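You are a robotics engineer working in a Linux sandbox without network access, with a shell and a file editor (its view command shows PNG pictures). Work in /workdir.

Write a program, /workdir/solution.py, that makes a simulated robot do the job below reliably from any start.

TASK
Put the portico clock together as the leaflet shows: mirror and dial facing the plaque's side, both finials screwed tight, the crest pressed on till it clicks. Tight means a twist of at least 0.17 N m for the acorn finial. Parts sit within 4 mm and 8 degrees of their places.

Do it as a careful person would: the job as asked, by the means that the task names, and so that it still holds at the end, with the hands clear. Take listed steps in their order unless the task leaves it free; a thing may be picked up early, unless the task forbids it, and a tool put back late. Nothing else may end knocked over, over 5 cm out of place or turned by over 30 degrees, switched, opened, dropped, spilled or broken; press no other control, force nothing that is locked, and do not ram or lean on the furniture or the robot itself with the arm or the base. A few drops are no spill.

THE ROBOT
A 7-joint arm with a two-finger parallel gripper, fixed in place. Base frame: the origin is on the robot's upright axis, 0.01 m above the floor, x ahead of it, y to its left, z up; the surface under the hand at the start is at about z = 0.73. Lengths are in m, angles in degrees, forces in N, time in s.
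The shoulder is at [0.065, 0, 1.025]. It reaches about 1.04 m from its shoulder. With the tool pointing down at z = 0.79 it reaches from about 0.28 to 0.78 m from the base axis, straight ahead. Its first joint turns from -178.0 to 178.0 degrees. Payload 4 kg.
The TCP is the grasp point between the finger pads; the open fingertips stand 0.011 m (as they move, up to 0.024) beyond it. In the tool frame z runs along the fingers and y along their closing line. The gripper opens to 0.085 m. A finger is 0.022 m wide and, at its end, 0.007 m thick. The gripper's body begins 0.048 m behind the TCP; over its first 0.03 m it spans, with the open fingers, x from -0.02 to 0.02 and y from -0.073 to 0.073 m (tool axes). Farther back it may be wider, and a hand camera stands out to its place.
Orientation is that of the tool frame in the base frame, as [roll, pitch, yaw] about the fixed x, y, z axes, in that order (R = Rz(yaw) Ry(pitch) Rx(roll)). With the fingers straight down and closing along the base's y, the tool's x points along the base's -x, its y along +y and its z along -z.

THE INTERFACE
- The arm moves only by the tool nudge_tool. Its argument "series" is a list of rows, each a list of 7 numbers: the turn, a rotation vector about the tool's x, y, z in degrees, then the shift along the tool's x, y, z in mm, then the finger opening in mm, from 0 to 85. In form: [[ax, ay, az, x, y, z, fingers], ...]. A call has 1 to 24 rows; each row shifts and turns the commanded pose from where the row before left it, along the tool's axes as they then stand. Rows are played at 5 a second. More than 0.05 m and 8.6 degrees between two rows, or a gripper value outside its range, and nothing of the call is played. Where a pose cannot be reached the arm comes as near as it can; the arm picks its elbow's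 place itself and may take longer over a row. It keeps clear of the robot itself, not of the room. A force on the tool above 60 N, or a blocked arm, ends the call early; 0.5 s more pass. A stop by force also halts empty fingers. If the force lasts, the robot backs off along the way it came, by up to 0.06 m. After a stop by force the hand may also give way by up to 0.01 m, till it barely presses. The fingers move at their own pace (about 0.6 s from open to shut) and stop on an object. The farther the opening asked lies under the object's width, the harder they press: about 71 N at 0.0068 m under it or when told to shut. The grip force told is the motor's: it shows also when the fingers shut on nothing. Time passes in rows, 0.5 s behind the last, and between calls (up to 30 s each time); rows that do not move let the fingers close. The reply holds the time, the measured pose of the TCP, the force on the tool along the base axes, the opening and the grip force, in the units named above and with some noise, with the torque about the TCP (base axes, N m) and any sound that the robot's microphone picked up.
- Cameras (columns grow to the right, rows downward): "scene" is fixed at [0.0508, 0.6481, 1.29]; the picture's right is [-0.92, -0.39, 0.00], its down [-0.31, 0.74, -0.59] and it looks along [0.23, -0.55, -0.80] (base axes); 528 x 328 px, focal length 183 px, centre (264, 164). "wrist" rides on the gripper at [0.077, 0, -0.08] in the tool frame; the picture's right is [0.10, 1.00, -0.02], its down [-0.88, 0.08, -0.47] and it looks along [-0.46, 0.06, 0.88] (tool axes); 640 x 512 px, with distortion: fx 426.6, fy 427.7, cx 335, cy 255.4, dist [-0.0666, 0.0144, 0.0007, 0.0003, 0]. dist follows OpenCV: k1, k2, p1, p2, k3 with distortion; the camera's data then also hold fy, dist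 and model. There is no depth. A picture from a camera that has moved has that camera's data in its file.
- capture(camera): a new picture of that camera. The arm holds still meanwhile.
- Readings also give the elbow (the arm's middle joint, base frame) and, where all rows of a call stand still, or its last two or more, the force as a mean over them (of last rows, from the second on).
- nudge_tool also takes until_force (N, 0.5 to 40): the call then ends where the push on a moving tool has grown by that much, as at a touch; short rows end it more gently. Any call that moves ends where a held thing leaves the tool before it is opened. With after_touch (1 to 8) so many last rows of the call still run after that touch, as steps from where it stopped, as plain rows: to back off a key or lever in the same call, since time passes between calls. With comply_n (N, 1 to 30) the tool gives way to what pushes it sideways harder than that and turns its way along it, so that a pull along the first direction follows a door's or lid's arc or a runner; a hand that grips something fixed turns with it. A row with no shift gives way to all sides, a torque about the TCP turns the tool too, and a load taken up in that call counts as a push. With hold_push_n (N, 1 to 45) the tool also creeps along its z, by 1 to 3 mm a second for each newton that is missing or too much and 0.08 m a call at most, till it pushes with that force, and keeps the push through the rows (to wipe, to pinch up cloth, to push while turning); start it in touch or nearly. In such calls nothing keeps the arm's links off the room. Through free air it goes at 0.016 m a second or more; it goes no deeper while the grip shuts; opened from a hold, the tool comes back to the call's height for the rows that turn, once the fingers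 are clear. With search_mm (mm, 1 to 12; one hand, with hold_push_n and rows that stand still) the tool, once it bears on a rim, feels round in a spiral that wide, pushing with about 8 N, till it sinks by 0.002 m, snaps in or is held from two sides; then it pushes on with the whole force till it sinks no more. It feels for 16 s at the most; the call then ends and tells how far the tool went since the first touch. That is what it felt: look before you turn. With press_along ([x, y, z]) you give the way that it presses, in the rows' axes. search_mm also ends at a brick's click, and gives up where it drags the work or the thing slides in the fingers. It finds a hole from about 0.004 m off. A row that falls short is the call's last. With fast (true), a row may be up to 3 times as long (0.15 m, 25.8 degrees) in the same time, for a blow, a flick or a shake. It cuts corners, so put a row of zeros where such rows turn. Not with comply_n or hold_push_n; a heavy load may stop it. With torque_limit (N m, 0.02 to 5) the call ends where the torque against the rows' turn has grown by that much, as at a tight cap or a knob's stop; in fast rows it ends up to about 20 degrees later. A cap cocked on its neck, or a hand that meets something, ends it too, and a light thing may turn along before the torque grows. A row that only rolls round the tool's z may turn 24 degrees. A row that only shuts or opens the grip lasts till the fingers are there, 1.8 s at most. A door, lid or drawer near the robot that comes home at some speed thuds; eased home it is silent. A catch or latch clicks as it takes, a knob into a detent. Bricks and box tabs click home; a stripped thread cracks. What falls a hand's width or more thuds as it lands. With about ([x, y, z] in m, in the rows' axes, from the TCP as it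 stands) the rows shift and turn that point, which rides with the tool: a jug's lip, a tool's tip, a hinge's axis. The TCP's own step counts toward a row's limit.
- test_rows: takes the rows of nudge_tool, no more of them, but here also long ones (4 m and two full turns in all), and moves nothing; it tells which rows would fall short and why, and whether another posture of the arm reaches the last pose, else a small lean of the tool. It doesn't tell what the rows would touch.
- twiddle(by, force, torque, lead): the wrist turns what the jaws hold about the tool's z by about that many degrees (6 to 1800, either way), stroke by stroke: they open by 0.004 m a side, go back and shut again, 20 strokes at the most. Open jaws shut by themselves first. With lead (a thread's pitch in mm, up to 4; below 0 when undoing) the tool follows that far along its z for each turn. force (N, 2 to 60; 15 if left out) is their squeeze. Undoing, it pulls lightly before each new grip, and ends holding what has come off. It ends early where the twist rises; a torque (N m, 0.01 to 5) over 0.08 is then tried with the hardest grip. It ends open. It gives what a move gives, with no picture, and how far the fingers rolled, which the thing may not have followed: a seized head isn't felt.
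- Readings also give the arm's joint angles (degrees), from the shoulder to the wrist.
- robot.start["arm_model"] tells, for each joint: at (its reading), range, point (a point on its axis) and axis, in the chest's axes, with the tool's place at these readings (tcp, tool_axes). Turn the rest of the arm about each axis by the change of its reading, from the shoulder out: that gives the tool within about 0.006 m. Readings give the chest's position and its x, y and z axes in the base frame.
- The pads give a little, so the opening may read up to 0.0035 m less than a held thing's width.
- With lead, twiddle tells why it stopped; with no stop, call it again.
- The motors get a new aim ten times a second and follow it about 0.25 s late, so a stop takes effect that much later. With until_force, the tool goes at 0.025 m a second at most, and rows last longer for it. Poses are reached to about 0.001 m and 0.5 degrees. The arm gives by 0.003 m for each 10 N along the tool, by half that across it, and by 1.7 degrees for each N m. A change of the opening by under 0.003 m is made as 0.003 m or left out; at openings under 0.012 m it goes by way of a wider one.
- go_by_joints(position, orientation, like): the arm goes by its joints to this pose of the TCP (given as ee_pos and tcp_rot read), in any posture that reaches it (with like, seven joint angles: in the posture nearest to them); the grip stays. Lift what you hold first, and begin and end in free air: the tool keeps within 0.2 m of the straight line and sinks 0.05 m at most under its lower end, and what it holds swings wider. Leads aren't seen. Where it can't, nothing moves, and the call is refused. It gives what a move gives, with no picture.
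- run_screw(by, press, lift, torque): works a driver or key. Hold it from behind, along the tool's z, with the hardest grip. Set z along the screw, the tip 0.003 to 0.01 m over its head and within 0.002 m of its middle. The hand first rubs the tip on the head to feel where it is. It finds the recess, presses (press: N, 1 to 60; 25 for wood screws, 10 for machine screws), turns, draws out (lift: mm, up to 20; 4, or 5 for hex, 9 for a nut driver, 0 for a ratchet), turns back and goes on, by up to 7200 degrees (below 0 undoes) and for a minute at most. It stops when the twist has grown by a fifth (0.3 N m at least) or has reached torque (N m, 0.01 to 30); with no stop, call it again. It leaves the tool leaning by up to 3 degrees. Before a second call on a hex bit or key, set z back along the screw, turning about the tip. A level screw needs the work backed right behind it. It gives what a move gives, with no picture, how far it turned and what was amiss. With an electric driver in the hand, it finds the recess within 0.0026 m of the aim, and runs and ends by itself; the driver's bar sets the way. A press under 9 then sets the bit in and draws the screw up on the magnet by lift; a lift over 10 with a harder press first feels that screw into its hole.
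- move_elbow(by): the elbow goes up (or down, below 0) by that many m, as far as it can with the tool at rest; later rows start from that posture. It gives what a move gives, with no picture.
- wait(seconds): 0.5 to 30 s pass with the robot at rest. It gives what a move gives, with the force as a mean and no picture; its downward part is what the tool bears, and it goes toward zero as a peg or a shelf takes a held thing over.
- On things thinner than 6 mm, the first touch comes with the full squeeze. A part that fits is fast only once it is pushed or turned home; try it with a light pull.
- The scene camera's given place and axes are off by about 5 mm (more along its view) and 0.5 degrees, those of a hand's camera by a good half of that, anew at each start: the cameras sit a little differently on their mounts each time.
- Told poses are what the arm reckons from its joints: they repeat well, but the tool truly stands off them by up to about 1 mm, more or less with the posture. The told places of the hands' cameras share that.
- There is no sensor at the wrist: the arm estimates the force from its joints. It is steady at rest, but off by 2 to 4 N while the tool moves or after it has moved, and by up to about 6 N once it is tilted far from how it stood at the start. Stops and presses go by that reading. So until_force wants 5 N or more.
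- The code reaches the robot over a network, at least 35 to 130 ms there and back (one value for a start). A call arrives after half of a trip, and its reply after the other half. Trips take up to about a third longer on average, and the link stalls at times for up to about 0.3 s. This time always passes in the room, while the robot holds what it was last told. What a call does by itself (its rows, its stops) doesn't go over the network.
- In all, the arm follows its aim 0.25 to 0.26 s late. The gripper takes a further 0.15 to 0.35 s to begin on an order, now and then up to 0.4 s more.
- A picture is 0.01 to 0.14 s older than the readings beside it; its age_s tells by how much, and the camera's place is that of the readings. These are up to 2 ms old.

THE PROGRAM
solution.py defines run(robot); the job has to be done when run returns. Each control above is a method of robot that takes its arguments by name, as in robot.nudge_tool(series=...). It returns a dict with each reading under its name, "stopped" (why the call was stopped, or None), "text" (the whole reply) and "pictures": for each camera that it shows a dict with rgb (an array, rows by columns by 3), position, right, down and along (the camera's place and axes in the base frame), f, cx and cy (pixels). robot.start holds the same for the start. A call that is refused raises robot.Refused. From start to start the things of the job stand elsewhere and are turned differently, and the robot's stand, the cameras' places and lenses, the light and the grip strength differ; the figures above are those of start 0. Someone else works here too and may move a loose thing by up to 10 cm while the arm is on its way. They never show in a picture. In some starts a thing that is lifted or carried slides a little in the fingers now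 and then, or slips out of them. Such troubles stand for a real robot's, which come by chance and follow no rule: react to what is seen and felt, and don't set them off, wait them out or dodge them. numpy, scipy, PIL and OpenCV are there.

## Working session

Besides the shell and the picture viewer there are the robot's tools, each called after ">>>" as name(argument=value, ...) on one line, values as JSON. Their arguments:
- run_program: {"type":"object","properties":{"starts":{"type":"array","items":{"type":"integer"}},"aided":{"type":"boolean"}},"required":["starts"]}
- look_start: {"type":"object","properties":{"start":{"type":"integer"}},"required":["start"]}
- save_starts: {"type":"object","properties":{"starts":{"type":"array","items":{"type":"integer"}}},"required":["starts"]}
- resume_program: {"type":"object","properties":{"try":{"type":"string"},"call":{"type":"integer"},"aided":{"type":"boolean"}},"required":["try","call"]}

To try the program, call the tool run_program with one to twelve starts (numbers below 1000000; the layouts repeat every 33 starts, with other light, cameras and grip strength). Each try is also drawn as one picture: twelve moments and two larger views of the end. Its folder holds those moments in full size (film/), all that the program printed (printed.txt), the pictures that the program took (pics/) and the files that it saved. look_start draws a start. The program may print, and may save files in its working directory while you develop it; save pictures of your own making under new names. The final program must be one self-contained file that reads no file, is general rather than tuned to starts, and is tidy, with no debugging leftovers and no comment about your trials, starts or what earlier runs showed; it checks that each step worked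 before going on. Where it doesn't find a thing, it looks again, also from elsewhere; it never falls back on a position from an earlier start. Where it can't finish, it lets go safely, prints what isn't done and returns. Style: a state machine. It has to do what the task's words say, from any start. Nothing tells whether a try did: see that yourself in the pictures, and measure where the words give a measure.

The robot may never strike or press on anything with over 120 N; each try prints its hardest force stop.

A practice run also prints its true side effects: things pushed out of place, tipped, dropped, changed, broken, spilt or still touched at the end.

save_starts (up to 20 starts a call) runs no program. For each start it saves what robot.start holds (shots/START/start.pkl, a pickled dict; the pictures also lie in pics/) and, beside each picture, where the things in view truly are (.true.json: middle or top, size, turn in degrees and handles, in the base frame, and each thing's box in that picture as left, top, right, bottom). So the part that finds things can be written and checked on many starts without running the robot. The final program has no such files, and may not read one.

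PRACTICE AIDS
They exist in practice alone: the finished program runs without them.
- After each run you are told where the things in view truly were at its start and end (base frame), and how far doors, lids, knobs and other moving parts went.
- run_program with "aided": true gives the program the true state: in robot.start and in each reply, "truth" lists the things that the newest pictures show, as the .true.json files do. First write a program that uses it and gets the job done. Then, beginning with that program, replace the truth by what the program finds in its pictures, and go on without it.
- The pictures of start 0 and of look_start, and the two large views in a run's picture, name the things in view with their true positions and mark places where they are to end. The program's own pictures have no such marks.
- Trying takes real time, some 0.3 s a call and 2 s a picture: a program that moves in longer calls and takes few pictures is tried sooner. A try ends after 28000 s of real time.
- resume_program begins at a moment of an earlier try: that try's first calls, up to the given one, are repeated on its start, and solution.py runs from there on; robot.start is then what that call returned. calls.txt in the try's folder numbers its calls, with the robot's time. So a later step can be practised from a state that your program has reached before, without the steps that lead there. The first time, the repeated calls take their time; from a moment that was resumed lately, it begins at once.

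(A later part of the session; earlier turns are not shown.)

```bash
cd /workdir && cat dev/m50*.py dev/m52*.py dev/m60*.py
```

```text
# ------------------------------------------------------------------------------------------------
# Free space and routes
# ------------------------------------------------------------------------------------------------
def thinned_cloud(points, cell):
    return points[np.unique(np.round(points / cell) @ [1, 1e3, 1e6], return_index=True)[1]]


class Obstacles:
    """A cloud of points to keep clear of, over the table top."""

    FAR = 30 * MM

    def __init__(self, points, table, sparse=None):
        self.points, self.table = points, table
        self.sparse = thinned_cloud(points, 15 * MM) if sparse is None else sparse

    def tree(self):
        return cKDTree(self.points)

    @functools.lru_cache(32)
    def around(self, x, y):
        """The same obstacles, cut down for quick tests of a hand that works at one place."""
        return Obstacles(self.points[norm(self.points[:, :2] - (x, y)) < 0.22], self.table, self.sparse)

    def plus(self, points):
        return Obstacles(np.r_[self.points, points], self.table)

    def hand_room(self, T, opening):
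        """The distances from the fingertips and from the rest of the hand to the nearest point."""
        points = apply(inv(T), self.points)
        points = points[(abs(points - [0.035, 0, -0.055]) < np.array([0.073, 0.075, 0.085]) + self.FAR).all(1)]
        rooms = [block.distance(points).min(initial=self.FAR) for block in hand_shape(opening).solids]
        return min(rooms[:4]), min(rooms[4:])

    def hand_height(self, T, opening):
        """The heights of the fingertips and of the rest of the hand over the table."""
        up = T[2, :3]
        lows = [np.minimum(s.low * up, s.high * up).sum() + T[2, 3] - self.table for s in hand_shape(opening).solids]
        return min(lows[:4]), min(lows[4:])

    def load_room(self, points):
        nearest = self.tree.query(points, distance_upper_bound=self.FAR)[0].min()
        return min(self.FAR, nearest)

    def arm_room(self, T, elbow, wrist):
        room = self.FAR
        for a, b in ((apply(T, [0, 0, -0.17]), wrist), (wrist, elbow)):
            t = np.clip((self.sparse - a) @ (b - a) / norm(b - a) ** 2, 0, 1)
            nearest = norm(self.sparse - a - np.outer(t, b - a)).min()
            room = min(room, min(nearest, a[2] - self.table, b[2] - self.table) - 50 * MM)
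        return room


class Router:
    """Plans and drives collision-free moves: up, across by the joints, and down."""

    def __init__(self, arm):
        self.arm, self.kinematics = arm, arm.kinematics

    def continued(self, T, joints, slack=0):
        """The posture for T that follows on from `joints` without a flip of the wrist, or None."""
        for q in sorted(self.kinematics.postures(T, slack), key=lambda q: abs(q - joints)[4:6].sum()):
            if slack:
                return joints + wrap(q - joints)
            if abs(q[4] + q[6] - joints[4] - joints[6]) < 60 and abs(q[4] - joints[4]) < 80:
                return q
        return None

    def line(self, A, B, joints, slack=0):
        """Poses and postures along the straight line from A to B, or None if out of reach."""
        distance, angle = gap(A, B)
        count, stations = int(max(distance / (15 * MM), angle / 6)) + 1, []
        for i in range(count + 1):
            T = blend(A, B, i / count)
            joints = self.continued(T, joints, slack)
            if joints is None:
                return None
            stations.append((T, joints))
        return stations

    def arc(self, start, end):
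        """Poses and postures along the even turn of all joints between two stations."""
        (A, qa), (B, qb) = start, end
        slips = [inv(self.kinematics.forward(q)[0]) @ T for T, q in (start, end)]
        count = int(max(abs(qb - qa) / [1.2, 1.5, 4, 2.5, 4, 3, 4])) + 1
        return [(self.kinematics.forward(qa + t * (qb - qa))[0] @ blend(*slips, t), qa + t * (qb - qa))
                for t in np.linspace(0, 1, count + 1)]

    def rise(self, T, joints, height, slacks=(0,)):
        """The way from T up to a height, drawn in toward the shoulder as far as the reach needs."""
        lift = max(height - T[2, 3], 0)
        if lift < MM:
            return [(T, joints)]
        inward = -unit((T[:3, 3] - self.kinematics.hand * T[:3, 2] - self.kinematics.shoulder) * [1, 1, 0])
        for slack, share in itertools.product(slacks, (0, 0.2, 0.4, 0.7, 1.1, -0.3)):
            top = shifted(T, lift * (UP + share * inward))
            stations = self.line(blend(T, top, min(1, 0.02 / lift)), top, joints, slack)
            if stations:
                return [(T, joints)] + stations
        return None

    def room(self, station, obstacles, load):
        T, joints = station
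        room = min(*obstacles.hand_room(T, self.arm.opening), *obstacles.hand_height(T, self.arm.opening),
                   obstacles.arm_room(T, *self.kinematics.forward(joints)[1:]))
        if load is not None:
            points = apply(T, load)
            room = min(room, obstacles.load_room(points), points[:, 2].min() - obstacles.table)
        return room

    def is_clear(self, stations, obstacles, load):
        """Whether the way keeps a good margin, which may shrink only toward its two ends."""
        ends = [(s[0], self.room(s, obstacles, load)) for s in (stations[0], stations[-1])]
        for station in stations[len(stations) // 2:] + stations[:len(stations) // 2]:
            needed = min(25 * MM, *(min(0.7 * room, room - MM) + 0.1 * gap(T, station[0])[0]
                                    for T, room in ends))
            if self.room(station, obstacles, load) < needed:
                return False
        return True

    def plan(self, goal, obstacles, load=None, posture=None):
        """The legs (up, across, down) of a way to the goal, or None."""
        here, joints = self.arm.aim, self.arm.joints
        postures = [posture] if posture is not None else sorted(
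            self.kinematics.postures(goal), key=lambda q: abs(q - joints).max() + abs(q[4]))
        heights = max(here[2, 3], goal[2, 3]) + np.array([-1, 0, 0.04, 0.08, 0.13, 0.18, 0.24, 0.31, 0.38])
        for q, height in itertools.product(postures, heights):
            up, down = self.rise(here, joints, height, (0, 21)), self.rise(goal, q, height)
            if up and down:
                across = self.arc(up[-1], down[-1])
                if self.is_clear(up + across + down[::-1], obstacles, load):
                    return up, across, down[::-1]
        return None

    def drive(self, legs, step=45 * MM):
        arm, (up, across, down) = self.arm, legs
        (top, posture), goal = down[0], down[-1][0]
        flips = min(abs(q[5]) for _, q in across) < 15 and abs(posture - across[0][1])[4] > 30
        arm.follow([up[-1][0]] + ([] if flips else self.thinned([T for T, _ in across], step)), step)
        if arm.reply["stopped"]:
            raise Trouble(f"the arm stopped: {arm.reply['stopped']}")
        if gap(arm.aim, top)[0] > MM or flips:
            self.swing(top, posture)
        elif abs(arm.joints - posture).max() > 35:
            with contextlib.suppress(Refusal):
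                self.swing(top, posture)
        if len(down) > 1:
            arm.move([goal], step=step)

    def swing(self, T, posture):
        """Go by the joints, in stages that end with the wrist well bent."""
        stations = self.arc((self.arm.aim, self.arm.joints), (T, posture))
        for station, q in stations[:-1]:
            if abs(q - self.arm.joints)[:6].max() > 45 and abs(q - posture)[:6].max() > 15 and abs(q[5]) > 12:
                with contextlib.suppress(Refusal):
                    self.arm.swing(station, q)
        self.arm.swing(T, posture)

    @staticmethod
    def thinned(poses, step):
        """As few of the poses as give rows of at most one step."""
        kept = [poses[0]]
        for T, following in itertools.pairwise(poses[1:]):
            distance, angle = gap(kept[-1], following)
            if distance > step - MM or angle > 8.3:
                kept.append(T)
        return kept[1:] + poses[-1:]

    def travel(self, goal, obstacles, load=None, posture=None):
        legs = self.plan(goal, obstacles, load, posture)
        if legs is None:
            raise Trouble("no clear way leads there")
        self.drive(legs, 45 * MM if load is None else 28 * MM)


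# ------------------------------------------------------------------------------------------------
# Choosing grasps
# ------------------------------------------------------------------------------------------------
@dataclass(frozen=True)
class Hold:
    """Two opposite patches of a part that the pads can press on (mm)."""

    width: float
    heights: tuple
    half_breadth: float = 2
    turns: tuple = None  # of the closing line about the part's axis; None for any
    aims: tuple = None  # (across, height) of good places for the pads; None for the middle
    cost: float = 0
    on_ledge: bool = False  # whether the fingertips have to stay above the patches' lower edge


ACROSS, ALONG = (0, 180), (90, 270)
HOLDS = {
    "plinth": [Hold(20.6, (31, 43.8), turns=tuple(range(15, 360, 30)), on_ledge=True)],
    "mirror": [Hold(6, (0, 108), 40, ACROSS, ((0, 94), (24, 94), (-24, 94))),
               Hold(80, (0, 108), 3, ALONG, ((0, 96),), cost=4)],
    "urn": [Hold(26.6, (32, 42))],
    "base": [Hold(35.5, (0, 9))],
    "column": [Hold(23.6, (0, 80), aims=((0, 66), (0, 72), (0, 48)))],
    "capital": [Hold(33, (7.5, 16), 16, ACROSS + ALONG)],
    "bridge": [Hold(24.6, (13, 27), 16, ACROSS, on_ledge=True),
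               Hold(32.8, (13, 27), 12, ALONG, cost=0.3, on_ledge=True),
               Hold(56, (0, 13), 40, ACROSS, cost=1)],
    "finial": [Hold(23.6, (0, 13)), Hold(23.6, (2.5, 13), on_ledge=True)],
    "drum": [Hold(35.5, (30, 90), 20, ACROSS, ((0, 72),)), Hold(18.4, (95, 107), cost=2, on_ledge=True),
             Hold(75.5, (52, 62), 17, ALONG, cost=3)],
    "crest": [Hold(22.8, (22, 32))],
}
TIP_CLEARANCE = 1.5 * MM
LIFT = 30 * MM
HOVER = 14 * MM


@dataclass(eq=False)
class Grasp:
    """The tool's pose in a part's frame, and the part's width there."""

    pose: np.ndarray
    width: float


def pad_place(thing, hold, aim, lean, floors):
    """The tool's pose on a hold that closes along y, backed off the floors, and its cost."""
    R = rot(EY, 180 + lean)
    reach = finger_reach(hold.width * thing.scale * MM)
    tip = np.array([aim[0], 0, aim[1]]) * thing.scale * MM + 10 * MM * R[:, 2]
    for up, level in floors * 2:
        tip = tip + up * max(0, level + TIP_CLEARANCE - tip @ up + 11 * MM * abs(R[:, 0] @ up))
    x, z = np.meshgrid(np.arange(-hold.half_breadth, hold.half_breadth + 1), np.arange(*hold.heights) + 0.5)
    patch = (np.c_[x.ravel(), 0 * x.ravel(), z.ravel()] * thing.scale * MM - tip) @ R
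    covered = patch[(abs(patch[:, 0]) < 10.5 * MM) & (patch[:, 2] < -0.5 * MM) & (patch[:, 2] > -36 * MM)]
    if len(covered) < 14:
        return None, math.inf
    return pose(R, tip - reach * R[:, 2]), hold.cost + 25 / len(covered) + abs(aim[0]) / 30


@functools.lru_cache(64)
def grasp_families(thing, up_after, max_tilt):
    """Grasps, with their cost, in groups that differ only by a turn about the part's axis."""
    up_now, up_after = thing.pose[2, :3], np.array(up_after)
    families = []
    for hold in HOLDS[thing.kind]:
        turns = hold.turns or range(0, 360, 15)
        leaning = [up for up in (up_now, up_after) if abs(up[2]) < 0.95]
        if hold.turns is None and leaning:
            turns = [bearing(leaning[0]), bearing(leaning[0]) + 180]
        groups = [turns] if thing.kind in ROUND and not leaning else [[turn] for turn in turns]
        for group in groups:
            spin = rot(UP, group[0])
            floors = [(unit(up @ spin * [1, 0, 1]), (thing.shape.hull @ up).min() * thing.scale)
                      for up in (up_now, up_after)]
            if max(abs(up @ spin[:, 1]) for up in (up_now, up_after)) > 0.5:
                continue
            if hold.on_ledge:
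                floors.append((UP, hold.heights[0] * thing.scale * MM))
            for aim, lean in itertools.product(hold.aims or [(0, np.mean(hold.heights))], range(-180, 180, 5)):
                T, cost = pad_place(thing, hold, aim, lean, floors)
                if T is None:
                    continue
                tilts = [angle_between(-spin @ T[:3, 2], up) for up in (up_now, up_after)]
                if tilts[0] < 80 and tilts[1] < max_tilt:
                    grasps = tuple(Grasp(pose(rot(UP, turn)) @ T, hold.width * thing.scale * MM) for turn in group)
                    families.append((cost + sum(tilts) / 90 + (np.array(tilts) ** 2).sum() / 60 ** 2, grasps))
    return sorted(families, key=lambda family: family[0])


@dataclass(eq=False)
class Visit:
    """How the open hand comes to a pose at a part, or leaves it."""

    pose: np.ndarray
    standoff: np.ndarray
    posture: np.ndarray
    opening: float
    cost: float


@dataclass(eq=False)
class Transfer:
    """A way to take a thing and bring it to a target pose."""

    thing: Thing
    grasp: Grasp
    pick: Visit
    place: Visit
    cost: float
    step: Step = None  # the step of the leaflet that it does, if any

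    @property
    def target(self):
        return self.place.pose @ inv(self.grasp.pose)


class GraspPlanner:
    def __init__(self, router):
        self.router, self.kinematics, self.strain = router, router.kinematics, router.kinematics.strain

    def visit(self, T, width, lift, obstacles, budget):
        """The best way to be at T, coming or going open and moving up by `lift` shut; or None."""
        postures = [q for q in self.kinematics.postures(T) if self.strain(q) < budget]
        tips, body = obstacles.hand_height(T, width)
        if not postures or tips < 0.5 * MM or body < 4 * MM:
            return None
        q = min(postures, key=self.strain)
        if (obstacles.arm_room(T, *self.kinematics.forward(q)[1:]) < 5 * MM
                or not self.router.line(T, shifted(T, lift * UP), q)):
            return None

        def crowding(poses, opening, limit):
            worst = 0
            for station in poses:
                tips, body = obstacles.hand_room(station, opening)
                room = min(tips, body - 1.5 * MM)
                worst = max(worst, math.inf if room < 0.8 * MM else 5 * MM / min(room, 12 * MM) - 5 / 12)
                if worst >= limit:
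                    return math.inf
            return worst

        budget -= self.strain(q)
        carried = crowding([shifted(T, h * UP) for h in np.arange(0, lift, 12 * MM)], width, budget)
        best = None
        for spare, away in itertools.product((7, 4, 2.5), (-T[:3, 2], UP)) if carried < budget else ():
            opening = min(width + 2 * spare * MM, WIDE)
            snug = 8 * MM / max(opening - width, 0.1 * MM) - 4 / 7
            way = self.router.line(T, shifted(T, 50 * MM * away), q) if snug + carried < budget else None
            if way:
                cost = snug + max(carried, crowding([station for station, _ in way], opening, budget - snug))
                if cost < budget:
                    best, budget = Visit(T, *way[-1], opening, cost + self.strain(q)), cost - 0.05
        return best

    def best_visit(self, options, lift, obstacles, budget):
        """The cheapest of the visits to (tool pose, grasp) options."""
        best = None, None
        for T, grasp in sorted(options, key=lambda o: min(map(self.strain, self.kinematics.postures(o[0])), default=9)):
            visit = self.visit(T, grasp.width, lift, obstacles, budget)
            if visit:
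                best, budget = (visit, grasp), visit.cost - 0.05
        return best

    @functools.lru_cache(2000)
    def pick(self, thing, grasps, obstacles, limit):
        return self.best_visit([(thing.pose @ g.pose, g) for g in grasps], LIFT, obstacles.around(*thing.middle[:2]), limit)

    def place(self, grasp, targets, obstacles, drop, limit):
        return self.best_visit([(T @ grasp.pose, grasp) for T in targets], drop, obstacles.around(*targets[0][:2, 3]), limit)[0]

    def transfer(self, thing, targets, obstacles, drop, limit, max_tilt=92):
        """The cheapest transfer to one of the targets, which differ by turns about the vertical."""
        best, budget = None, math.inf
        for cost, grasps in grasp_families(thing, tuple(targets[0][2, :3].round(4)), max_tilt):
            if cost >= budget:
                break
            pick, grasp = self.pick(thing, grasps, obstacles, limit)
            place = pick and self.place(grasp, targets, obstacles, drop, min(limit, budget - cost - pick.cost))
            if place:
                best = Transfer(thing, grasp, pick, place, cost + pick.cost + place.cost)
                budget = best.cost - 0.15
        return best


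# ------------------------------------------------------------------------------------------------
# What the robot believes to be on the table
# ------------------------------------------------------------------------------------------------
TABLE_ABOUT = 0.74
SURVEY_HEIGHT = 0.35
WIDE_LOOK = 0.36
CLOCK_SUPPORT = 0.36
# Arcs about the shoulder: radius, first and last bearing, and the tool's outward lean and roll.
SURVEY_ARCS = ((0.46, 80, -8, 0, -90), (0.58, 8, 100, 5, 90), (0.76, 95, 0, 32, 150))


def around(point, radius):
    return point + radius * np.array([heading(angle) for angle in range(0, 360, 30)])


def hand_axes(direction, lean, roll, toward=0):
    """The tool pointing down, leaned `toward` degrees aside of the outward direction, and rolled."""
    return rot(heading(direction + toward - 90), lean) @ rot(UP, direction) @ rot(EY, 180) @ rot(UP, roll)


class Scene:
    def __init__(self, arm, kinds):
        self.arm, self.kinematics, self.router = arm, arm.kinematics, Router(arm)
        self.camera = Camera(arm.robot.start["pictures"]["wrist"], arm.pose)
        self.table = TABLE_ABOUT
        self.palette = self.surroundings = self.clock = None
        self.things, self.missing = [], list(kinds)

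    @property
    def everything(self):
        return [self.clock] + self.things

    @property
    def parts(self):
        return [thing for thing in self.things if thing.kind not in HOLDERS]

    def others(self, *left_out):
        return [thing for thing in self.everything if thing not in left_out]

    def obstacles(self, *left_out):
        if self.clock is None:
            return Obstacles(9 * UP[None], self.table + 0.2)
        clouds = [thing.cloud for thing in self.others(*left_out)]
        return Obstacles(np.concatenate([self.surroundings.clutter(self.everything), *clouds]), self.table)

    def remove(self, thing):
        """Forget a loose part. The table is bare where it stood, but the bridge may have hidden its rest."""
        self.things.remove(thing)
        if thing.kind != "bridge":
            self.surroundings.bare |= self.surroundings.under(self.surroundings.on_table([thing])) & self.surroundings.extent

    def snap(self):
        return View(self.arm.robot.capture(camera="wrist")["pictures"]["wrist"], self.camera, self.arm.width)

    def look(self, thing, count, distance):
        """Take pictures of a thing from different sides."""
        obstacles, views = self.obstacles(), []
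        spot = apply(self.camera.mount, distance * unit([0, -0.17, 1]))
        direction = bearing(thing.middle - self.kinematics.shoulder)
        options = []
        for (lean, toward), roll in itertools.product(
                [(0, 0), *itertools.product((20, 40), (0, 50, -50, 100, -100)), (60, 0)], range(-150, 151, 30)):
            R = hand_axes(direction, lean, roll, toward)
            T = pose(R, thing.middle - R @ spot)
            eye, corners = apply(T, self.camera.mount[:3, 3]), thing.placed(thing.shape.hull)
            for q in [q for q in self.kinematics.postures(T) if abs(q[4]) < 80 and q[5] > 15]:
                hidden = np.mean(np.any([np.zeros(len(corners), bool)] + [
                    other.hides(corners, eye) for other in self.others(thing)], axis=0))
                face_on = abs(unit(eye - thing.middle) @ thing.pose[:3, 1]) * (thing.kind in ("mirror", "drum"))
                options.append((self.kinematics.strain(q) + 4 * hidden - 4 * face_on, T, q, eye))

        def cost(option):
            base, _, q, eye = option
            repeats = sum(max(0, 55 - angle_between(eye - thing.middle, view.eye - thing.middle)) for view in views)
            return base + repeats / 12 + abs(q - self.arm.joints).max() / 120

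        while len(views) < count and options:
            options.sort(key=cost)
            _, T, q, _ = options.pop(0)
            legs = self.router.room((T, q), obstacles, None) > 25 * MM and self.router.plan(T, obstacles, posture=q)
            if legs:
                self.router.drive(legs)
                views.append(self.snap())
        return views

    def find(self, kinds, views, known, region, hints=()):
        low, high = region.min(0) - 0.05, region.max(0) + 0.05
        volume = Volume(self.palette, views, (*low[:2], self.table - 0.025), np.r_[high[:2], self.table + 0.2])
        scale = self.clock.scale if self.clock else 1.0
        return Finder(self.palette, views, hints).find(kinds, scale, volume, self.table, region, known)

    def overview(self, shift):
        """Pictures of the whole table; `shift` (0 to 1) moves the standpoints."""
        views, obstacles = [], self.obstacles()
        for radius, first, last, lean, roll in SURVEY_ARCS:
            for direction in np.linspace(first, last, 6) + 18 * (shift - round(shift)):
                place = self.kinematics.shoulder * [1, 1, 0] + (radius - 0.04 * shift) * heading(direction)
                self.router.travel(pose(hand_axes(direction, lean, roll), place + (TABLE_ABOUT + SURVEY_HEIGHT) * UP), obstacles)
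                views.append(self.snap())
        return views

    def measure_plinth(self, views):
        """Find the plinth; close views of it settle the camera's mount, the table's height and the scale."""
        self.camera.calibrate(views)
        self.palette = Palette(views)
        self.surroundings = Surroundings(self.palette, views, self.table)
        found = self.find(["plinth"], views, [], self.surroundings.top)
        if not found:
            raise Trouble("the plinth isn't to be seen")
        self.clock = found[0]
        self.surroundings.carve(views, found)
        close = self.look(self.clock, 5, 0.3)
        self.camera.calibrate(views + close)
        self.clock, _ = fit(self.clock, close + best_views(self.clock, views, [], 4), [],
                            [5 * MM] * 3 + [0, 0, 0.05, 0.02])
        self.table = self.clock.pose[2, 3]
        return close

    def survey(self, shift):
        """Look over the whole table for the clock and the loose parts, and map what is in the way."""
        views = self.overview(shift)
        if self.clock is None:
            views += self.measure_plinth(views)
        else:
            self.find_clock(views)
        self.surroundings = Surroundings(self.palette, views, self.table)
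        hints, self.missing, self.things = self.things, self.missing + [part.kind for part in self.parts], []
        self.discover(views, self.surroundings.top, hints, HOLDERS)
        self.surroundings.carve(views, self.everything)

    def discover(self, views, region, hints, holders=()):
        """Add the missing parts that the pictures show in a region, and return them."""
        found = self.find([*self.missing, *holders], views, self.everything, region, hints)
        self.things[:0] = found
        for thing in found:
            if thing.kind in self.missing:
                self.missing.remove(thing.kind)
        return found

    def track_clock(self, views, hiding=(), guesses=()):
        """Follow the clock's small shifts on the table; tell whether the pictures bear it out."""
        others = [*self.things, *hiding]
        clock, support = max((fit(guess, best_views(guess, views, others, 5) or views, others,
                                  [2 * MM, 2 * MM, 0, 0, 0, 0.03, 0], 12) for guess in (self.clock, *guesses)),
                             key=lambda fitted: fitted[1])
        log("clock", np.round(support, 2), show(inv(self.clock.pose) @ clock.pose))  #DEV
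        if support > CLOCK_SUPPORT:
            self.clock = clock
        return support > CLOCK_SUPPORT

    def find_clock(self, views):
        """Find the clock, also if it has been shifted or turned a good deal."""
        found = self.find(["plinth"], views, [], around(self.clock.middle, 0.25)) if views else []
        guesses = [self.clock.at(plinth.pose) for plinth in found if gap(plinth.pose, self.clock.pose)[1] < 90]
        guesses = [guess.at(shifted(guess.pose, (self.table - guess.pose[2, 3]) * UP)) for guess in guesses]
        guesses += [varied(self.clock, [0, 0, 0, 0, 0, turn, 0]) for turn in (-0.2, -0.1, 0.1, 0.2)]
        if not self.track_clock(views, guesses=guesses):
            raise Trouble("the clock isn't to be seen where it stood")

    def shows(self, thing, view, others):
        """Whether a picture has the thing's colours in its place, or shows too little of that place to tell."""
        points = thing.placed(thing.shape.hull)
        return in_sight(points, view, others).mean() < 0.6 or self.palette.likeness(thing, [view], others)[0] > 0.12

    def renew(self, thing, distances):
        """Look for a loose part near its old place, from each of the distances till it is found.

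        Returns what was found and the last pictures."""
        hints = [thing, varied(thing, [0, 0, 0, 0, 0, math.pi, 0])]
        views = self.look(thing, 2, distances[0])
        self.remove(thing)
        self.missing.append(thing.kind)
        found = self.discover(views, around(thing.middle, distances[0] * 0.7), hints) if views else []
        for distance in distances[1:]:
            if not any(new.kind == thing.kind for new in found):
                views = self.look(thing, 3, distance)
                found += self.discover(views, around(thing.middle, distance * 0.7), hints) if views else []
        return found, views

    def locate(self, thing, distance):
        """Look at a loose part, and for any neighbour that is gone; return it if it lay about as expected."""
        found, views = self.renew(thing, (distance, WIDE_LOOK))
        if views:
            self.surroundings.see(views)
        for other in self.parts:
            best = best_views(other, views, self.others(other), 2)
            if other not in found and best and not any(self.shows(other, view, self.others(other)) for view in best):
                log("GONE", other.kind)  #DEV
                self.renew(other, (WIDE_LOOK,))
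        return next((new for new in found if new.kind == thing.kind and norm(new.middle - thing.middle) < 0.04), None)
```

```bash
cd /workdir && cat dev/m62*.py dev/m64*.py dev/m70*.py dev/devlog.py dev/devrun.py
```

```text
# ------------------------------------------------------------------------------------------------
# The part in the hand
# ------------------------------------------------------------------------------------------------
class Load:
    """A gripped thing and how it sits in the fingers."""

    def __init__(self, thing, grasp, view, others):
        self.width, closing = view.opening, view.tool[:3, 1]
        squaring = Rotation.align_vectors(closing, thing.pose[:3, :3] @ grasp.pose[:3, 1])[0].as_rotvec()
        thing = varied(thing, [0, 0, 0, *squaring, 0])
        thing = thing.at(shifted(thing.pose, -(inv(view.tool) @ thing.pose @ grasp.pose)[1, 3] * closing))
        fitted, self.support = fit(thing, [view], others, [MM, MM, 0, 0, 0, 0, 0], 6)
        log("load planar", ((fitted.middle - thing.middle) @ view.tool[:3, :3] / MM).round(1), round(self.support, 2))  #DEV
        if thing.kind != "mirror":
            thing = fitted
        self.held = thing.at(inv(view.tool) @ thing.pose)
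        self.seen, support = self.sighted(self.held, view, others)

    def change(self, A, B):  #DEV
        return show(pose(B.pose[:3, :3] @ A.pose[:3, :3].T, B.middle - A.middle))  #DEV

    def at(self, tool):
        return self.held.at(tool @ self.held.pose)

    @staticmethod
    def sighted(guess, view, others):
        thing, support = fit(guess.at(view.tool @ guess.pose), [view], others,
                             [2 * MM, 0.5 * MM, 2 * MM, 0, 0.1, 0, 0], 8, view.tool[:3, :3])
        return thing.at(inv(view.tool) @ thing.pose), support

    def follow_slip(self, view, others):
        seen, support = self.sighted(self.seen, view, others)
        log("slip", self.change(self.seen, seen), round(support, 2))  #DEV


# ------------------------------------------------------------------------------------------------
# Deciding what to move next
# ------------------------------------------------------------------------------------------------
# How far from the shoulder the rods and the plinth's middle may stand for all steps to be in reach.
ROD_REACH, MIDDLE_REACH = 0.66, 0.645
MAX_TILT = {"finial": 1, "crest": 46}
# How costly a visit may be: a comfortable one, and one that is taken for want of a better.
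LIMITS = (3.5, 12)


class Errands:
    """Plans transfers: onto the clock, to a spot for a new grasp, or out of the way."""

    def __init__(self, scene):
        self.scene, self.kinematics, self.planner = scene, scene.kinematics, GraspPlanner(scene.router)
        self.berth = None

    def next_for(self, thing, steps):
        """The next transfer on a part's way to one of the steps, or None."""
        for limit, step in itertools.product(LIMITS, steps):
            upright = thing.at(np.eye(4))
            access = functools.partial(self.access, upright, step, limit=limit)
            if access(self.scene.obstacles(thing)):
                transfer = self.unblocked(thing, functools.partial(self.toward, thing, step, limit=limit))
            else:
                transfer = self.unblocked(thing, access)
            if transfer:
                return transfer
        return None

    def unblocked(self, thing, plan, waiting=()):
        """What `plan` finds among the obstacles, or else a transfer that takes a part out of its way."""
        scene, waiting = self.scene, (*waiting, thing)
        transfer = plan(scene.obstacles(thing))
        movable = [other for other in scene.parts if other not in waiting]
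        while not transfer and movable and len(waiting) < 3:
            wish = plan(scene.obstacles(thing, *movable))
            if not wish:
                break
            blocker = min(movable, key=functools.partial(self.room_beside, wish))
            if self.room_beside(wish, blocker) >= Obstacles.FAR:
                break
            transfer = self.away(blocker, waiting)
            movable.remove(blocker)
        return transfer

    def room_beside(self, transfer, other):
        obstacles = Obstacles(other.cloud, 0)
        return min(min(*obstacles.hand_room(T, visit.opening), obstacles.arm_room(T, *self.kinematics.forward(visit.posture)[1:]))
                   for visit in (transfer.pick, transfer.place) if visit for T in (visit.pose, visit.standoff))

    def seats(self, step):
        clock = self.scene.clock
        return [clock.pose @ pose(rot(UP, turn), np.array(step.seat) * MM * clock.scale) for turn in step.turns]

    def access(self, thing, step, obstacles, limit):
        """The second half of a transfer: some way to put the part in its place."""
        for cost, (grasp, *_) in grasp_families(thing, (0, 0, 1), MAX_TILT.get(thing.kind, 92)):
            place = self.planner.place(grasp, self.seats(step), obstacles, step.depth * thing.scale + HOVER, limit)
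            if place and min(obstacles.hand_height(shifted(grasp.pose, obstacles.table * UP), grasp.width)) > MM:
                return Transfer(thing, grasp, None, place, cost)
        return None

    def toward(self, thing, step, obstacles, limit, regrasps=2):
        """The first transfer of the shortest chain that takes the part to its place."""
        direct = self.planner.transfer(thing, self.seats(step), obstacles, step.depth * thing.scale + HOVER,
                                       limit, MAX_TILT.get(thing.kind, 92))
        if direct:
            return replace(direct, step=step)
        for further, tilt, spot in itertools.product(range(regrasps), self.rests(thing), self.spots(thing) if regrasps else ()):
            first = self.set_down(thing, tilt, spot, obstacles, limit)
            if first and self.toward(thing.at(first.target), step, obstacles, limit, further):
                return first
        return None

    @staticmethod
    def rests(thing):
        """The tilts at which to set a part down: none further from upright than now, and not on a peg."""
        tilts = [tilt for tilt in RESTS[thing.kind] if tilt or thing.kind not in ("urn", "crest")]
        present = min(tilts, key=lambda tilt: abs(tilt - thing.tilt))
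        return sorted({tilt for tilt in tilts if abs(tilt) < abs(present) - 30} | {present}, key=abs)

    def spots(self, thing, shunned=()):
        """A few free places on the table within easy reach, the best first."""
        scene = self.scene
        breadth = min(thing.radius, 0.04) if thing.kind != "bridge" else thing.radius
        floor = scene.surroundings.floor(scene.everything)
        cells = scene.surroundings.centres((floor > breadth + 0.02)[None])
        taken = [scene.obstacles(thing).sparse] + [berth.cloud for berth in self.sweep(self.berth)]
        room = cKDTree(np.concatenate(taken)[:, :2]).query(cells[:, :2])[0] - breadth
        costs = 0.08 / room.clip(0.001, 0.14) + (abs(self.kinematics.outreach(cells) - 0.53) / 0.13) ** 4
        costs += norm(cells - thing.middle) + 0.02 / floor[floor > breadth + 0.02]
        for other in shunned:
            costs += 20 * (other.radius + 0.15 - norm((cells - other.middle)[:, :2])).clip(0)
        spots = []
        for i in np.argsort(costs):
            if room[i] > 0.015 and len(spots) < 4 and all(norm(cells[i] - spot) > 0.08 for spot in spots):
                spots.append(cells[i])
        return [tuple(spot) for spot in spots]

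    @functools.lru_cache(64)
    def set_down(self, thing, tilt, spot, obstacles, limit):
        """A transfer to a spot on the table; a lying part will point roughly at the robot."""
        resting = thing.at(pose(rot(EX, tilt)))
        centred = shifted(resting.pose, -np.r_[resting.middle[:2], resting.bottom])
        inward = bearing(self.kinematics.shoulder - spot) + 90
        turns = range(-75, 76, 15) if tilt else range(0, 360, 15)
        targets = [pose(rot(UP, inward + turn), spot) @ centred for turn in turns]
        return self.planner.transfer(thing, targets, obstacles, HOVER, limit)

    def away(self, thing, waiting):
        """A transfer that takes a part away from the clock and from the parts that wait for room."""
        def plan(obstacles):
            options = itertools.product(LIMITS, self.spots(thing, (self.scene.clock, *waiting)))
            return next(filter(None, (self.set_down(thing, self.rests(thing)[-1], spot, obstacles, limit)
                                      for limit, spot in options)), None)

        return self.unblocked(thing, plan, waiting)

    def overreach(self, clock):
        """How much too far away the clock stands."""
        places = clock.placed(np.outer([-ROD_X, 0, ROD_X], EX) * MM)
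        return max(self.kinematics.outreach(places) - [ROD_REACH, MIDDLE_REACH, ROD_REACH])

    def sweep(self, berth):
        clock = self.scene.clock
        return [] if berth is None else [clock.at(blend(clock.pose, berth, t)) for t in (0.33, 0.67, 1)]

    def in_the_way(self, berth):
        """The things that the plinth would come close to on its way to a berth."""
        def apart(clock, thing):
            return norm((abs(clock.local(thing.core[::5]))[:, :2] - clock.shape.solids[0].high[:2]).clip(0)).min()

        return [thing for thing in self.scene.things if norm(thing.middle - berth[:3, 3]) < 0.25 + thing.radius
                and min(apart(clock, thing) for clock in self.sweep(berth)) <= min(12 * MM, 0.9 * apart(self.scene.clock, thing))]

    def berths(self):
        """Places within reach to slide the plinth to, those with the least ado first."""
        scene, clock, options = self.scene, self.scene.clock, []
        steps = np.arange(-0.16, 0.161, 0.01)
        for x, y, turn in itertools.product(steps, steps, (0, -9, 9, -18, 18, -27, 27)):
            berth = pose(rot(UP, turn) @ clock.pose[:3, :3], clock.pose[:3, 3] + [x, y, 0])
            if -0.03 < self.overreach(clock.at(berth)) < -6 * MM:
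                options.append((math.hypot(x, y) / 0.03 + abs(turn) / 60, berth))
        floor, clear = scene.surroundings.floor(scene.everything), []
        for cost, berth in sorted(options, key=lambda option: option[0])[:150]:
            hit = self.in_the_way(berth)
            under = scene.surroundings.area(clock.at(berth).placed(clock.shape.hull))
            if np.mean(floor[under] > 0) > 0.98 and all(thing in scene.parts for thing in hit):
                clear.append((cost + len(hit), berth))
        return [berth for _, berth in sorted(clear, key=lambda option: option[0])]

    def slide(self, obstacles):
        """A transfer that draws the plinth to its berth by the urn's socket."""
        clock, best = self.scene.clock, None
        socket_place = pose(None, np.array([0, SOCKET_Y, 0]) * MM * clock.scale)
        own = clock.cloud[norm((clock.cloud - (clock.pose @ socket_place)[:3, 3])[:, :2]) > 25 * MM]
        for cost, (grasp,) in grasp_families(clock, (0, 0, 1), 35):
            grasp = Grasp(socket_place @ grasp.pose, grasp.width)
            pick = self.planner.place(grasp, [clock.pose], obstacles.plus(own), 0, LIMITS[1])
            place = pick and self.planner.place(
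                grasp, [self.berth], obstacles.plus(apply(self.berth @ inv(clock.pose), own)), 0, LIMITS[1])
            if place and self.scene.router.line(pick.pose, place.pose, pick.posture):
                transfer = Transfer(clock, grasp, pick, place, cost + pick.cost + place.cost)
                best = transfer if best is None or transfer.cost < best.cost else best
            if best and cost > best.cost - 0.5:
                break
        return best

    def bring_plinth_near(self):
        """The next transfer toward having the plinth within reach, or None."""
        for self.berth in [self.berth] * (self.berth is not None) + self.berths()[:12:3]:
            blockers = self.in_the_way(self.berth)
            transfer = self.away(blockers[0], ()) if blockers else self.unblocked(self.scene.clock, self.slide)
            if transfer:
                return transfer
        return None


# ------------------------------------------------------------------------------------------------
# The job
# ------------------------------------------------------------------------------------------------
SQUEEZE = 12 * MM


class Assembly:
    def __init__(self, robot):
        self.arm = Arm(robot)
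        self.scene = Scene(self.arm)
        self.router = self.scene.router
        self.errands = Errands(self.scene)
        self.todo = [step for group in LEAFLET for step in group]
        self.transfer = self.load = self.seat = None
        self.tries = 0

    @property
    def step(self):
        return self.transfer.step

    @property
    def depth(self):
        return self.step.depth * self.scene.clock.scale if self.step else 0

    def survey(self):
        self.scene.survey([step.kind for step in self.todo], 0)
        log([t.kind for t in self.scene.things])  #DEV
        return "choose"

    def choose(self):
        scene = self.scene
        self.tries += 1
        if not self.todo or self.tries > 10:
            return None
        kind = self.todo[0].kind
        steps = [step for step in self.todo if step.kind == kind]
        if self.errands.overreach(scene.clock) > 0 and len(self.todo) == 13:
            self.transfer = self.errands.bring_plinth_near()
        else:
            self.errands.berth = None
            self.transfer = next(filter(None, (self.errands.next_for(thing, steps) for thing in scene.parts if thing.kind == kind)), None)
        tr = self.transfer  #DEV
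        log("PLAN", kind, tr and (tr.thing.kind, bool(self.step), np.round([tr.cost, angle_between(tr.pick.pose[:3, 2], -UP), angle_between(tr.place.pose[:3, 2], -UP), tr.pick.cost, tr.place.cost], 1).tolist()))  #DEV
        if self.transfer is None:
            return None
        if self.transfer.thing not in (scene.clock, scene.fresh):
            scene.fresh = scene.locate(self.transfer.thing)
            compare(scene.fresh)  #DEV
            return "choose"
        return "pick"

    def pick(self):
        scene, arm, transfer = self.scene, self.arm, self.transfer
        old, visit, others = transfer.thing, transfer.pick, scene.others(transfer.thing)
        scene.fresh, arm.opening = None, visit.opening
        self.router.travel(visit.standoff, scene.obstacles(), posture=visit.posture)
        view = scene.snap()
        thing, support = fit(old, [view], others, [2 * MM, 2 * MM, 0, 0, 0, 0.05, 0])
        log("standoff", ((thing.middle - old.middle) / MM).round(1), round(support, 2), np.round(scene.palette.likeness(thing, [view], others)[0], 2))  #DEV
        if support < 0.3 or norm(thing.middle - old.middle) > 3 * MM:
            return "choose"
        goal = thing.pose @ transfer.grasp.pose
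        if arm.follow([blend(goal, visit.standoff, 0.15)], step=5 * MM, until_force=10):
            arm.follow([arm.corrected(goal)], step=2 * MM, until_force=8)
        if gap(arm.pose, goal)[0] < 3 * MM:
            arm.set_fingers(transfer.grasp.width - SQUEEZE)
            self.load = Load(thing, transfer.grasp, scene.snap(), others)
            log("grip", round(transfer.grasp.width / MM, 1), arm.width / MM, arm.reply["grasp_force"], show(inv(goal) @ arm.pose))  #DEV
            compare(self.load.at(arm.pose))  #DEV
            if abs(arm.width - transfer.grasp.width + MM) < 3.5 * MM and self.load.support > 0.3:
                if old is scene.clock:
                    return "slide"
                scene.things.remove(old)
                self.seat = inv(scene.clock.pose) @ transfer.target
                arm.move([shifted(arm.aim, LIFT * UP)], step=10 * MM)
                return "carry"
        self.load = None
        arm.set_fingers(visit.opening)
        arm.move([visit.standoff], step=15 * MM)
        return "choose"

    def goal(self, height):
        target = self.scene.clock.pose @ self.seat if self.step else self.transfer.target
        return shifted(target @ inv(self.load.held.pose), height * UP)

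    def slide(self):
        self.arm.move([self.arm.corrected(self.goal(0))], step=5 * MM, until_force=25)
        return "release"

    def carry(self):
        scene, arm = self.scene, self.arm
        self.router.travel(self.goal(self.depth + HOVER), scene.obstacles(), self.load.held.cloud,
                           self.router.continued(self.goal(self.depth + HOVER), self.transfer.place.posture))
        view = scene.snap()
        self.load.follow_slip(view, scene.everything)
        compare(self.load.at(arm.pose))  #DEV
        if self.step:
            scene.track_clock([view], [self.load.at(view.tool)])
            compare(scene.clock)  #DEV
        return "insert" if self.step else "set_down"

    def height(self):
        return self.arm.pose[2, 3] - self.goal(0)[2, 3]

    def insert(self):
        arm, depth = self.arm, self.depth
        for height in (8 * MM, 4 * MM):
            if not arm.follow([arm.corrected(self.goal(depth + height))], step=2 * MM, until_force=8):
                break
        log("err", show(inv(self.goal(depth + height)) @ arm.pose))  #DEV
        if not arm.follow([arm.corrected(self.goal(depth - 6 * MM))], step=MM, until_force=6):
            log("BLOCKED at", round((self.height() - depth) / MM, 1))  #DEV
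            self.scene.snap()
            if self.step.kind == "finial":
                return "screw"
            arm.follow([], rest=2, hold_push_n=8, search_mm=4, press_along=(-arm.pose[2, :3]).tolist())
            arm.aim = arm.pose
            log("found at", show(inv(self.goal(depth)) @ arm.pose))  #DEV
        if self.height() > 8 * MM:
            arm.follow([shifted(arm.aim, (4 * MM - self.height()) * UP)], step=5 * MM, until_force=10)
        arm.follow([shifted(arm.aim, (-5 * MM - self.height()) * UP)], step=MM, until_force=6)
        log("seated at", round(self.height() / MM, 1))  #DEV
        return "screw" if self.step.kind == "finial" else "press" if self.step.kind == "crest" else "release"

    def set_down(self):
        if self.arm.follow([self.goal(5 * MM)], step=3 * MM, until_force=8):
            self.arm.follow([self.goal(-4 * MM)], step=MM, until_force=5)
        log("seated at", round(self.height() / MM, 1))  #DEV
        return "release"

    def screw(self):
        self.arm.call("twiddle", by=1800, torque=0.25, lead=1.25)
        self.scene.snap()
        log("screwed to", round(self.height() / MM, 1))  #DEV
        compare(self.load.at(self.arm.pose))  #DEV
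        return "release"

    def press(self):
        self.arm.follow([], rest=10, hold_push_n=40, press_along=(-self.arm.pose[2, :3]).tolist())
        self.arm.aim = self.arm.pose
        log("pressed to", round(self.height() / MM, 1))  #DEV
        return "release"

    def release(self):
        scene, arm, place = self.scene, self.arm, self.transfer.place
        thing = self.load.at(arm.pose)
        arm.set_fingers(place.opening)
        arm.move([shifted(arm.aim, place.standoff[:3, 3] - place.pose[:3, 3])], step=15 * MM)
        view = scene.snap()
        if self.step:
            self.todo.remove(self.step)
            self.tries = 0
            seat = pose(self.seat[:3, :3], self.seat[:3, 3] / scene.clock.scale)
            scene.clock = replace(scene.clock, shape=scene.clock.shape.joined(SHAPES[self.step.kind], seat))
            scene.track_clock([view])
            compare(thing.at(scene.clock.pose @ self.seat))  #DEV
        elif thing.kind == "plinth":
            scene.clock = thing.at(self.transfer.target)
            scene.track_clock(scene.look(scene.clock, 3, 0.3))
            compare(scene.clock)  #DEV
        else:
            scene.things.insert(0, thing.at(self.transfer.target))
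        self.load = None
        return "choose"
"""development wrapper: logs calls and keeps the pictures"""
import pickle,time,numpy as np
T0=time.time();F=None
def log(*a):
    global F
    if F is None: F=open('log.txt','w')
    print(*a,file=F,flush=True)
class Logged:
    def __init__(s,robot): s.r=robot;s.start=robot.start;s.Refused=robot.Refused;s.n=0;s.last=robot.start;s.truth=robot.start.get('truth');s.vf=open('views.pk','wb');s.npic=0
    def __getattr__(s,name):
        def f(**k):
            if s.n>1100 or time.time()-T0>2700: log('GUARD');raise RuntimeError('dev guard: too long')
            try: r=getattr(s.r,name)(**k)
            except s.Refused as e: log('  REFUSED',name,e); raise
            s.n+=1
            if 'truth' in r: s.truth=r['truth']
            if name=='capture':
                pickle.dump((s.n,{a:b for a,b in r['pictures'][k['camera']].items() if a!='rgb'},{a:b for a,b in s.last.items() if a not in('pictures','truth')},r.get('truth')),s.vf);s.vf.flush()
                log(f'  #{s.n} capture v{s.npic}');s.npic+=1
            elif 'ee_pos' in r:
                s.last=r
                skip=('time_s','ee_pos','tcp_rot','contact_force','moment','grip_width','grasp_force','joint angles','elbow','joints allow','chest','mean force')
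                extra=' | '.join(l for l in r['text'].split('\n') if not l.startswith(skip))
                o={a:(np.round(b,2).tolist()) for a,b in k.items() if a not in('series','position','orientation','like')}
                log(f"  #{s.n} {name[:5]}{len(k.get('series',[])) or ''} {o or ''} t{r['time_s']}/{time.time()-T0:.0f} p{r['ee_pos']} F{r.get('mean force',r['contact_force'])} w{r['grip_width']*1000:.1f}/{r['grasp_force']:.0f} q{np.round(r['joint angles']).astype(int).tolist()} {extra}".replace(', ',','))
            return r
        return f
def show(E):
    from scipy.spatial.transform import Rotation
    return str(np.r_[E[:3,3]*1e3,Rotation.from_matrix(E[:3,:3]).as_rotvec(degrees=True)].round(1).tolist()).replace(' ','')

ROBOT=[None]
NAMES={'clock plinth':'plinth','round column base':'base','alabaster column':'column','square capital':'capital','clock bridge':'bridge','clock mirror':'mirror','blue urn':'urn','clock drum':'drum','acorn finial':'finial','pine cone crest':'crest'}
def compare(thing):
    """log believed middle minus true centre"""
    import sol
    if thing is None or not ROBOT[0].truth: return
    m=thing.placed(sol.SHAPES[thing.kind].middle-(thing.kind=='plinth')*np.array([0,0,.00285]))
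    c=[t for t in ROBOT[0].truth if NAMES.get(t['name'])==thing.kind]
    if c:
        t=min(c,key=lambda t:np.linalg.norm(m-t['centre']))
        log('   truth',thing.kind,((m-t['centre'])*1e3).round(1).tolist(),'tilt',round(sol.angle_between(thing.pose[:3,2],sol.UP),1),t['tilt'],'yaw',round(sol.bearing(thing.pose[:3,0]),1),t['yaw'],{k:v for k,v in t.items() if k not in('name','centre','size','yaw','tilt','box','foot_top_z')} or '')
from sol import *
import devlog,pickle,os,traceback,time,sol
from devlog import *
def save(m,state,n):
    r,rep=m.arm.robot,m.arm.reply;m.arm.robot=None;m.arm.reply={k:v for k,v in rep.items() if k!='pictures'}
    if m.scene.surroundings is not None: m.scene.surroundings.views=None
    pickle.dump((m,state),open(f'st_{n:04d}.pk','wb'));m.arm.robot=r
def run(robot):
    cv2.setNumThreads(1)
    try:
        import signal
        def alarm(*a): raise RuntimeError('dev alarm')
        signal.signal(signal.SIGALRM,alarm);signal.alarm(3000)
    except Exception as e: log('no alarm',e)
    robot=Logged(robot);ROBOT[0]=robot
    if robot.start['time_s']>0:
        name,n,*rest=open('/workdir/resume.txt').read().split();robot.n=int(n)
        m,state=pickle.load(open(f'/workdir/runs/{name}/st_{int(n):04d}.pk','rb'));m.arm.robot=robot;robot.last=m.arm.reply
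        if rest:
            exec(open(rest[0]).read(),{**globals(),'m':m,'arm':m.arm,'scene':m.scene,'robot':robot});return
    else: m,state=Assembly(robot),'survey'
    try:
        for _ in range(400):
            if not state or time.time()-T0>2700: break
            save(m,state,robot.n);log(f'== {state} @{robot.n} cpu{time.process_time():.0f}');state=getattr(m,state)()
    except Exception: log(traceback.format_exc());print(traceback.format_exc()[-300:])
```

```bash
cd /workdir && cat tools/chain.py tools/st.py tools/ed.py tools/mapview.py tools/mont.py; ls runs; ls runs/014*
```

```text
"""simulate the errand planner on surveyed scenes"""
from st import *
def sim(r,n=None):
    fs=sorted(glob.glob(f'/workdir/runs/{r}/st_*.pk'));m=state(r,n) if n else pickle.load(open(fs[1],'rb'))[0]
    sc=m.scene;E=Errands(sc);todo=list(m.todo);o=[];T=time.time()
    for i in range(45):
        if not todo: break
        t0=time.time()
        if E.overreach(sc.clock)>0 and len(todo)==13: tr=E.bring_plinth_near();k='plinth'
        else:
            E.berth=None;k=todo[0].kind;steps=[s for s in todo if s.kind==k]
            c=[t for t in sc.parts if t.kind==k]
            tr=next(filter(None,(E.next_for(t,steps) for t in c)),None)
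        if not tr:
            o.append(f'FAIL-{k}{"" if k=="plinth" or c else "(unseen)"}[{time.time()-t0:.0f}s]')
            if k=='plinth': break
            s=todo.pop(0);sc.clock=replace(sc.clock,shape=sc.clock.shape.joined(SHAPES[k],pose(None,np.array(s.seat)*MM)));c and sc.things.remove(c[0]);continue
        th=tr.thing;dt=time.time()-t0
        d=f'{angle_between(tr.pick.pose[:3,2],-UP):.0f}/{angle_between(tr.place.pose[:3,2],-UP):.0f}'+(f'c{tr.pick.cost:.0f}/{tr.place.cost:.0f}' if max(tr.pick.cost,tr.place.cost)>2.5 else '')+(f'[{dt:.0f}s]' if dt>5 else '')+(f'w{tr.grasp.width*1e3:.0f}' if len(HOLDS[th.kind])>1 else '')
        if th is sc.clock: o.append(f'SLIDE{gap(th.pose,tr.target)[0]*100:.0f}cm{gap(th.pose,tr.target)[1]:.0f}:{d}');sc.clock=th.at(tr.target);continue
        sc.things.remove(th)
        if tr.step:
            todo.remove(tr.step);S=inv(sc.clock.pose)@tr.target;sc.clock=replace(sc.clock,shape=sc.clock.shape.joined(SHAPES[k],pose(S[:3,:3],S[:3,3]/th.scale)))
            if d!='0/0':o.append(k[:3]+d)
        else: sc.things.insert(0,th.at(tr.target));o.append(f'({th.kind[:3]}>{th.at(tr.target).tilt:.0f}:{d})')
    print(r[-3:],*o,f'{time.time()-T:.0f}s',flush=True)
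for r in sys.argv[1:]: sim(*r.split(':'))
from off import *
import time
def state(run,n=None):
    fs=sorted(glob.glob(f'/workdir/runs/{run}/st_*.pk'))
    m,s=pickle.load(open(fs[-1] if n is None else f'/workdir/runs/{run}/st_{int(n):04d}.pk','rb'));return m
def sub(f,a,b):
    f='/workdir/dev/'+f if '/' not in f else f
    import glob;f=glob.glob(f+'*')[0] if not f.endswith('.py') else f
    s=open(f).read();assert s.count(a)==1,(f,s.count(a),a);open(f,'w').write(s.replace(a,b))
from st import *
def draw(m,extra=()):
    sc=m.scene
    im=cv2.resize(np.uint8(np.dstack([(sc.floor>0)*70]*3)),None,fx=6,fy=6,interpolation=0);P=lambda p:np.int32((p[...,:2]-[-.505,-.605])*600)
    cl=sc.clutter
    for p in cl[np.argsort(cl[:,2])]: cv2.circle(im,P(p),3,(0,int((p[2]-sc.table)*800),255),-1)
    for r in (.4,.5,.6,.7): cv2.circle(im,P(sc.kinematics.shoulder),int(r*600),(120,60,60))
    for w in sc.everything: cv2.polylines(im,[cv2.convexHull(P(w.cloud))],True,(255,255,0))
    for w in extra: cv2.polylines(im,[cv2.convexHull(P(w.cloud))],True,(0,255,0))
    im=im[::-1].copy()
    for w in sc.everything: p=P(w.middle);cv2.putText(im,w.kind[:3],(p[0]+6,len(im)-p[1]),0,.4,(255,255,255))
    return im[150:950,200:1000]
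if __name__=='__main__':
    mont([draw(state(*a.split(':'))) for a in sys.argv[1:]],'/workdir/view/a.png',2,.85)
import sys,cv2,numpy as np
def mont(files,out,cols,scale=1.0,labels=None):
    ims=[cv2.imread(f) if isinstance(f,str) else f for f in files]
    ims=[cv2.resize(i,None,fx=scale,fy=scale,interpolation=cv2.INTER_CUBIC if scale>1 else cv2.INTER_AREA) for i in ims]
    h=max(i.shape[0] for i in ims);w=max(i.shape[1] for i in ims)
    rows=(len(ims)+cols-1)//cols
    M=np.zeros((rows*h,cols*w,3),np.uint8)
    for k,i in enumerate(ims):
        if labels: cv2.putText(i,str(labels[k]),(3,14),0,0.5,(0,255,255),1)
        M[k//cols*h:k//cols*h+i.shape[0],k%cols*w:k%cols*w+i.shape[1]]=i
    cv2.imwrite(out,M)
if __name__=='__main__':
    fs=sys.argv[4:]
    mont(fs,sys.argv[1],int(sys.argv[2]),float(sys.argv[3]),[f.replace('/pics','').replace('.png','')[-24:] for f in fs])
002_start1
004_start4
005_start4
006_start3
006_start5
007_start24
007_start3
007_start4
008_start66
008_start67
008_start68
008_start70
008_start71
008_start73
008_start74
008_start83
008_start89
008_start91
008_start94
008_start98
009_start100
009_start103
009_start131
010_start10
010_start12
010_start14
010_start16
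011_start10
011_start12
011_start14
011_start2
012_start14
013_start14
014_start14
calls.txt
film
film.png
log.txt
pics
printed.txt
solution.py
views.pk
```

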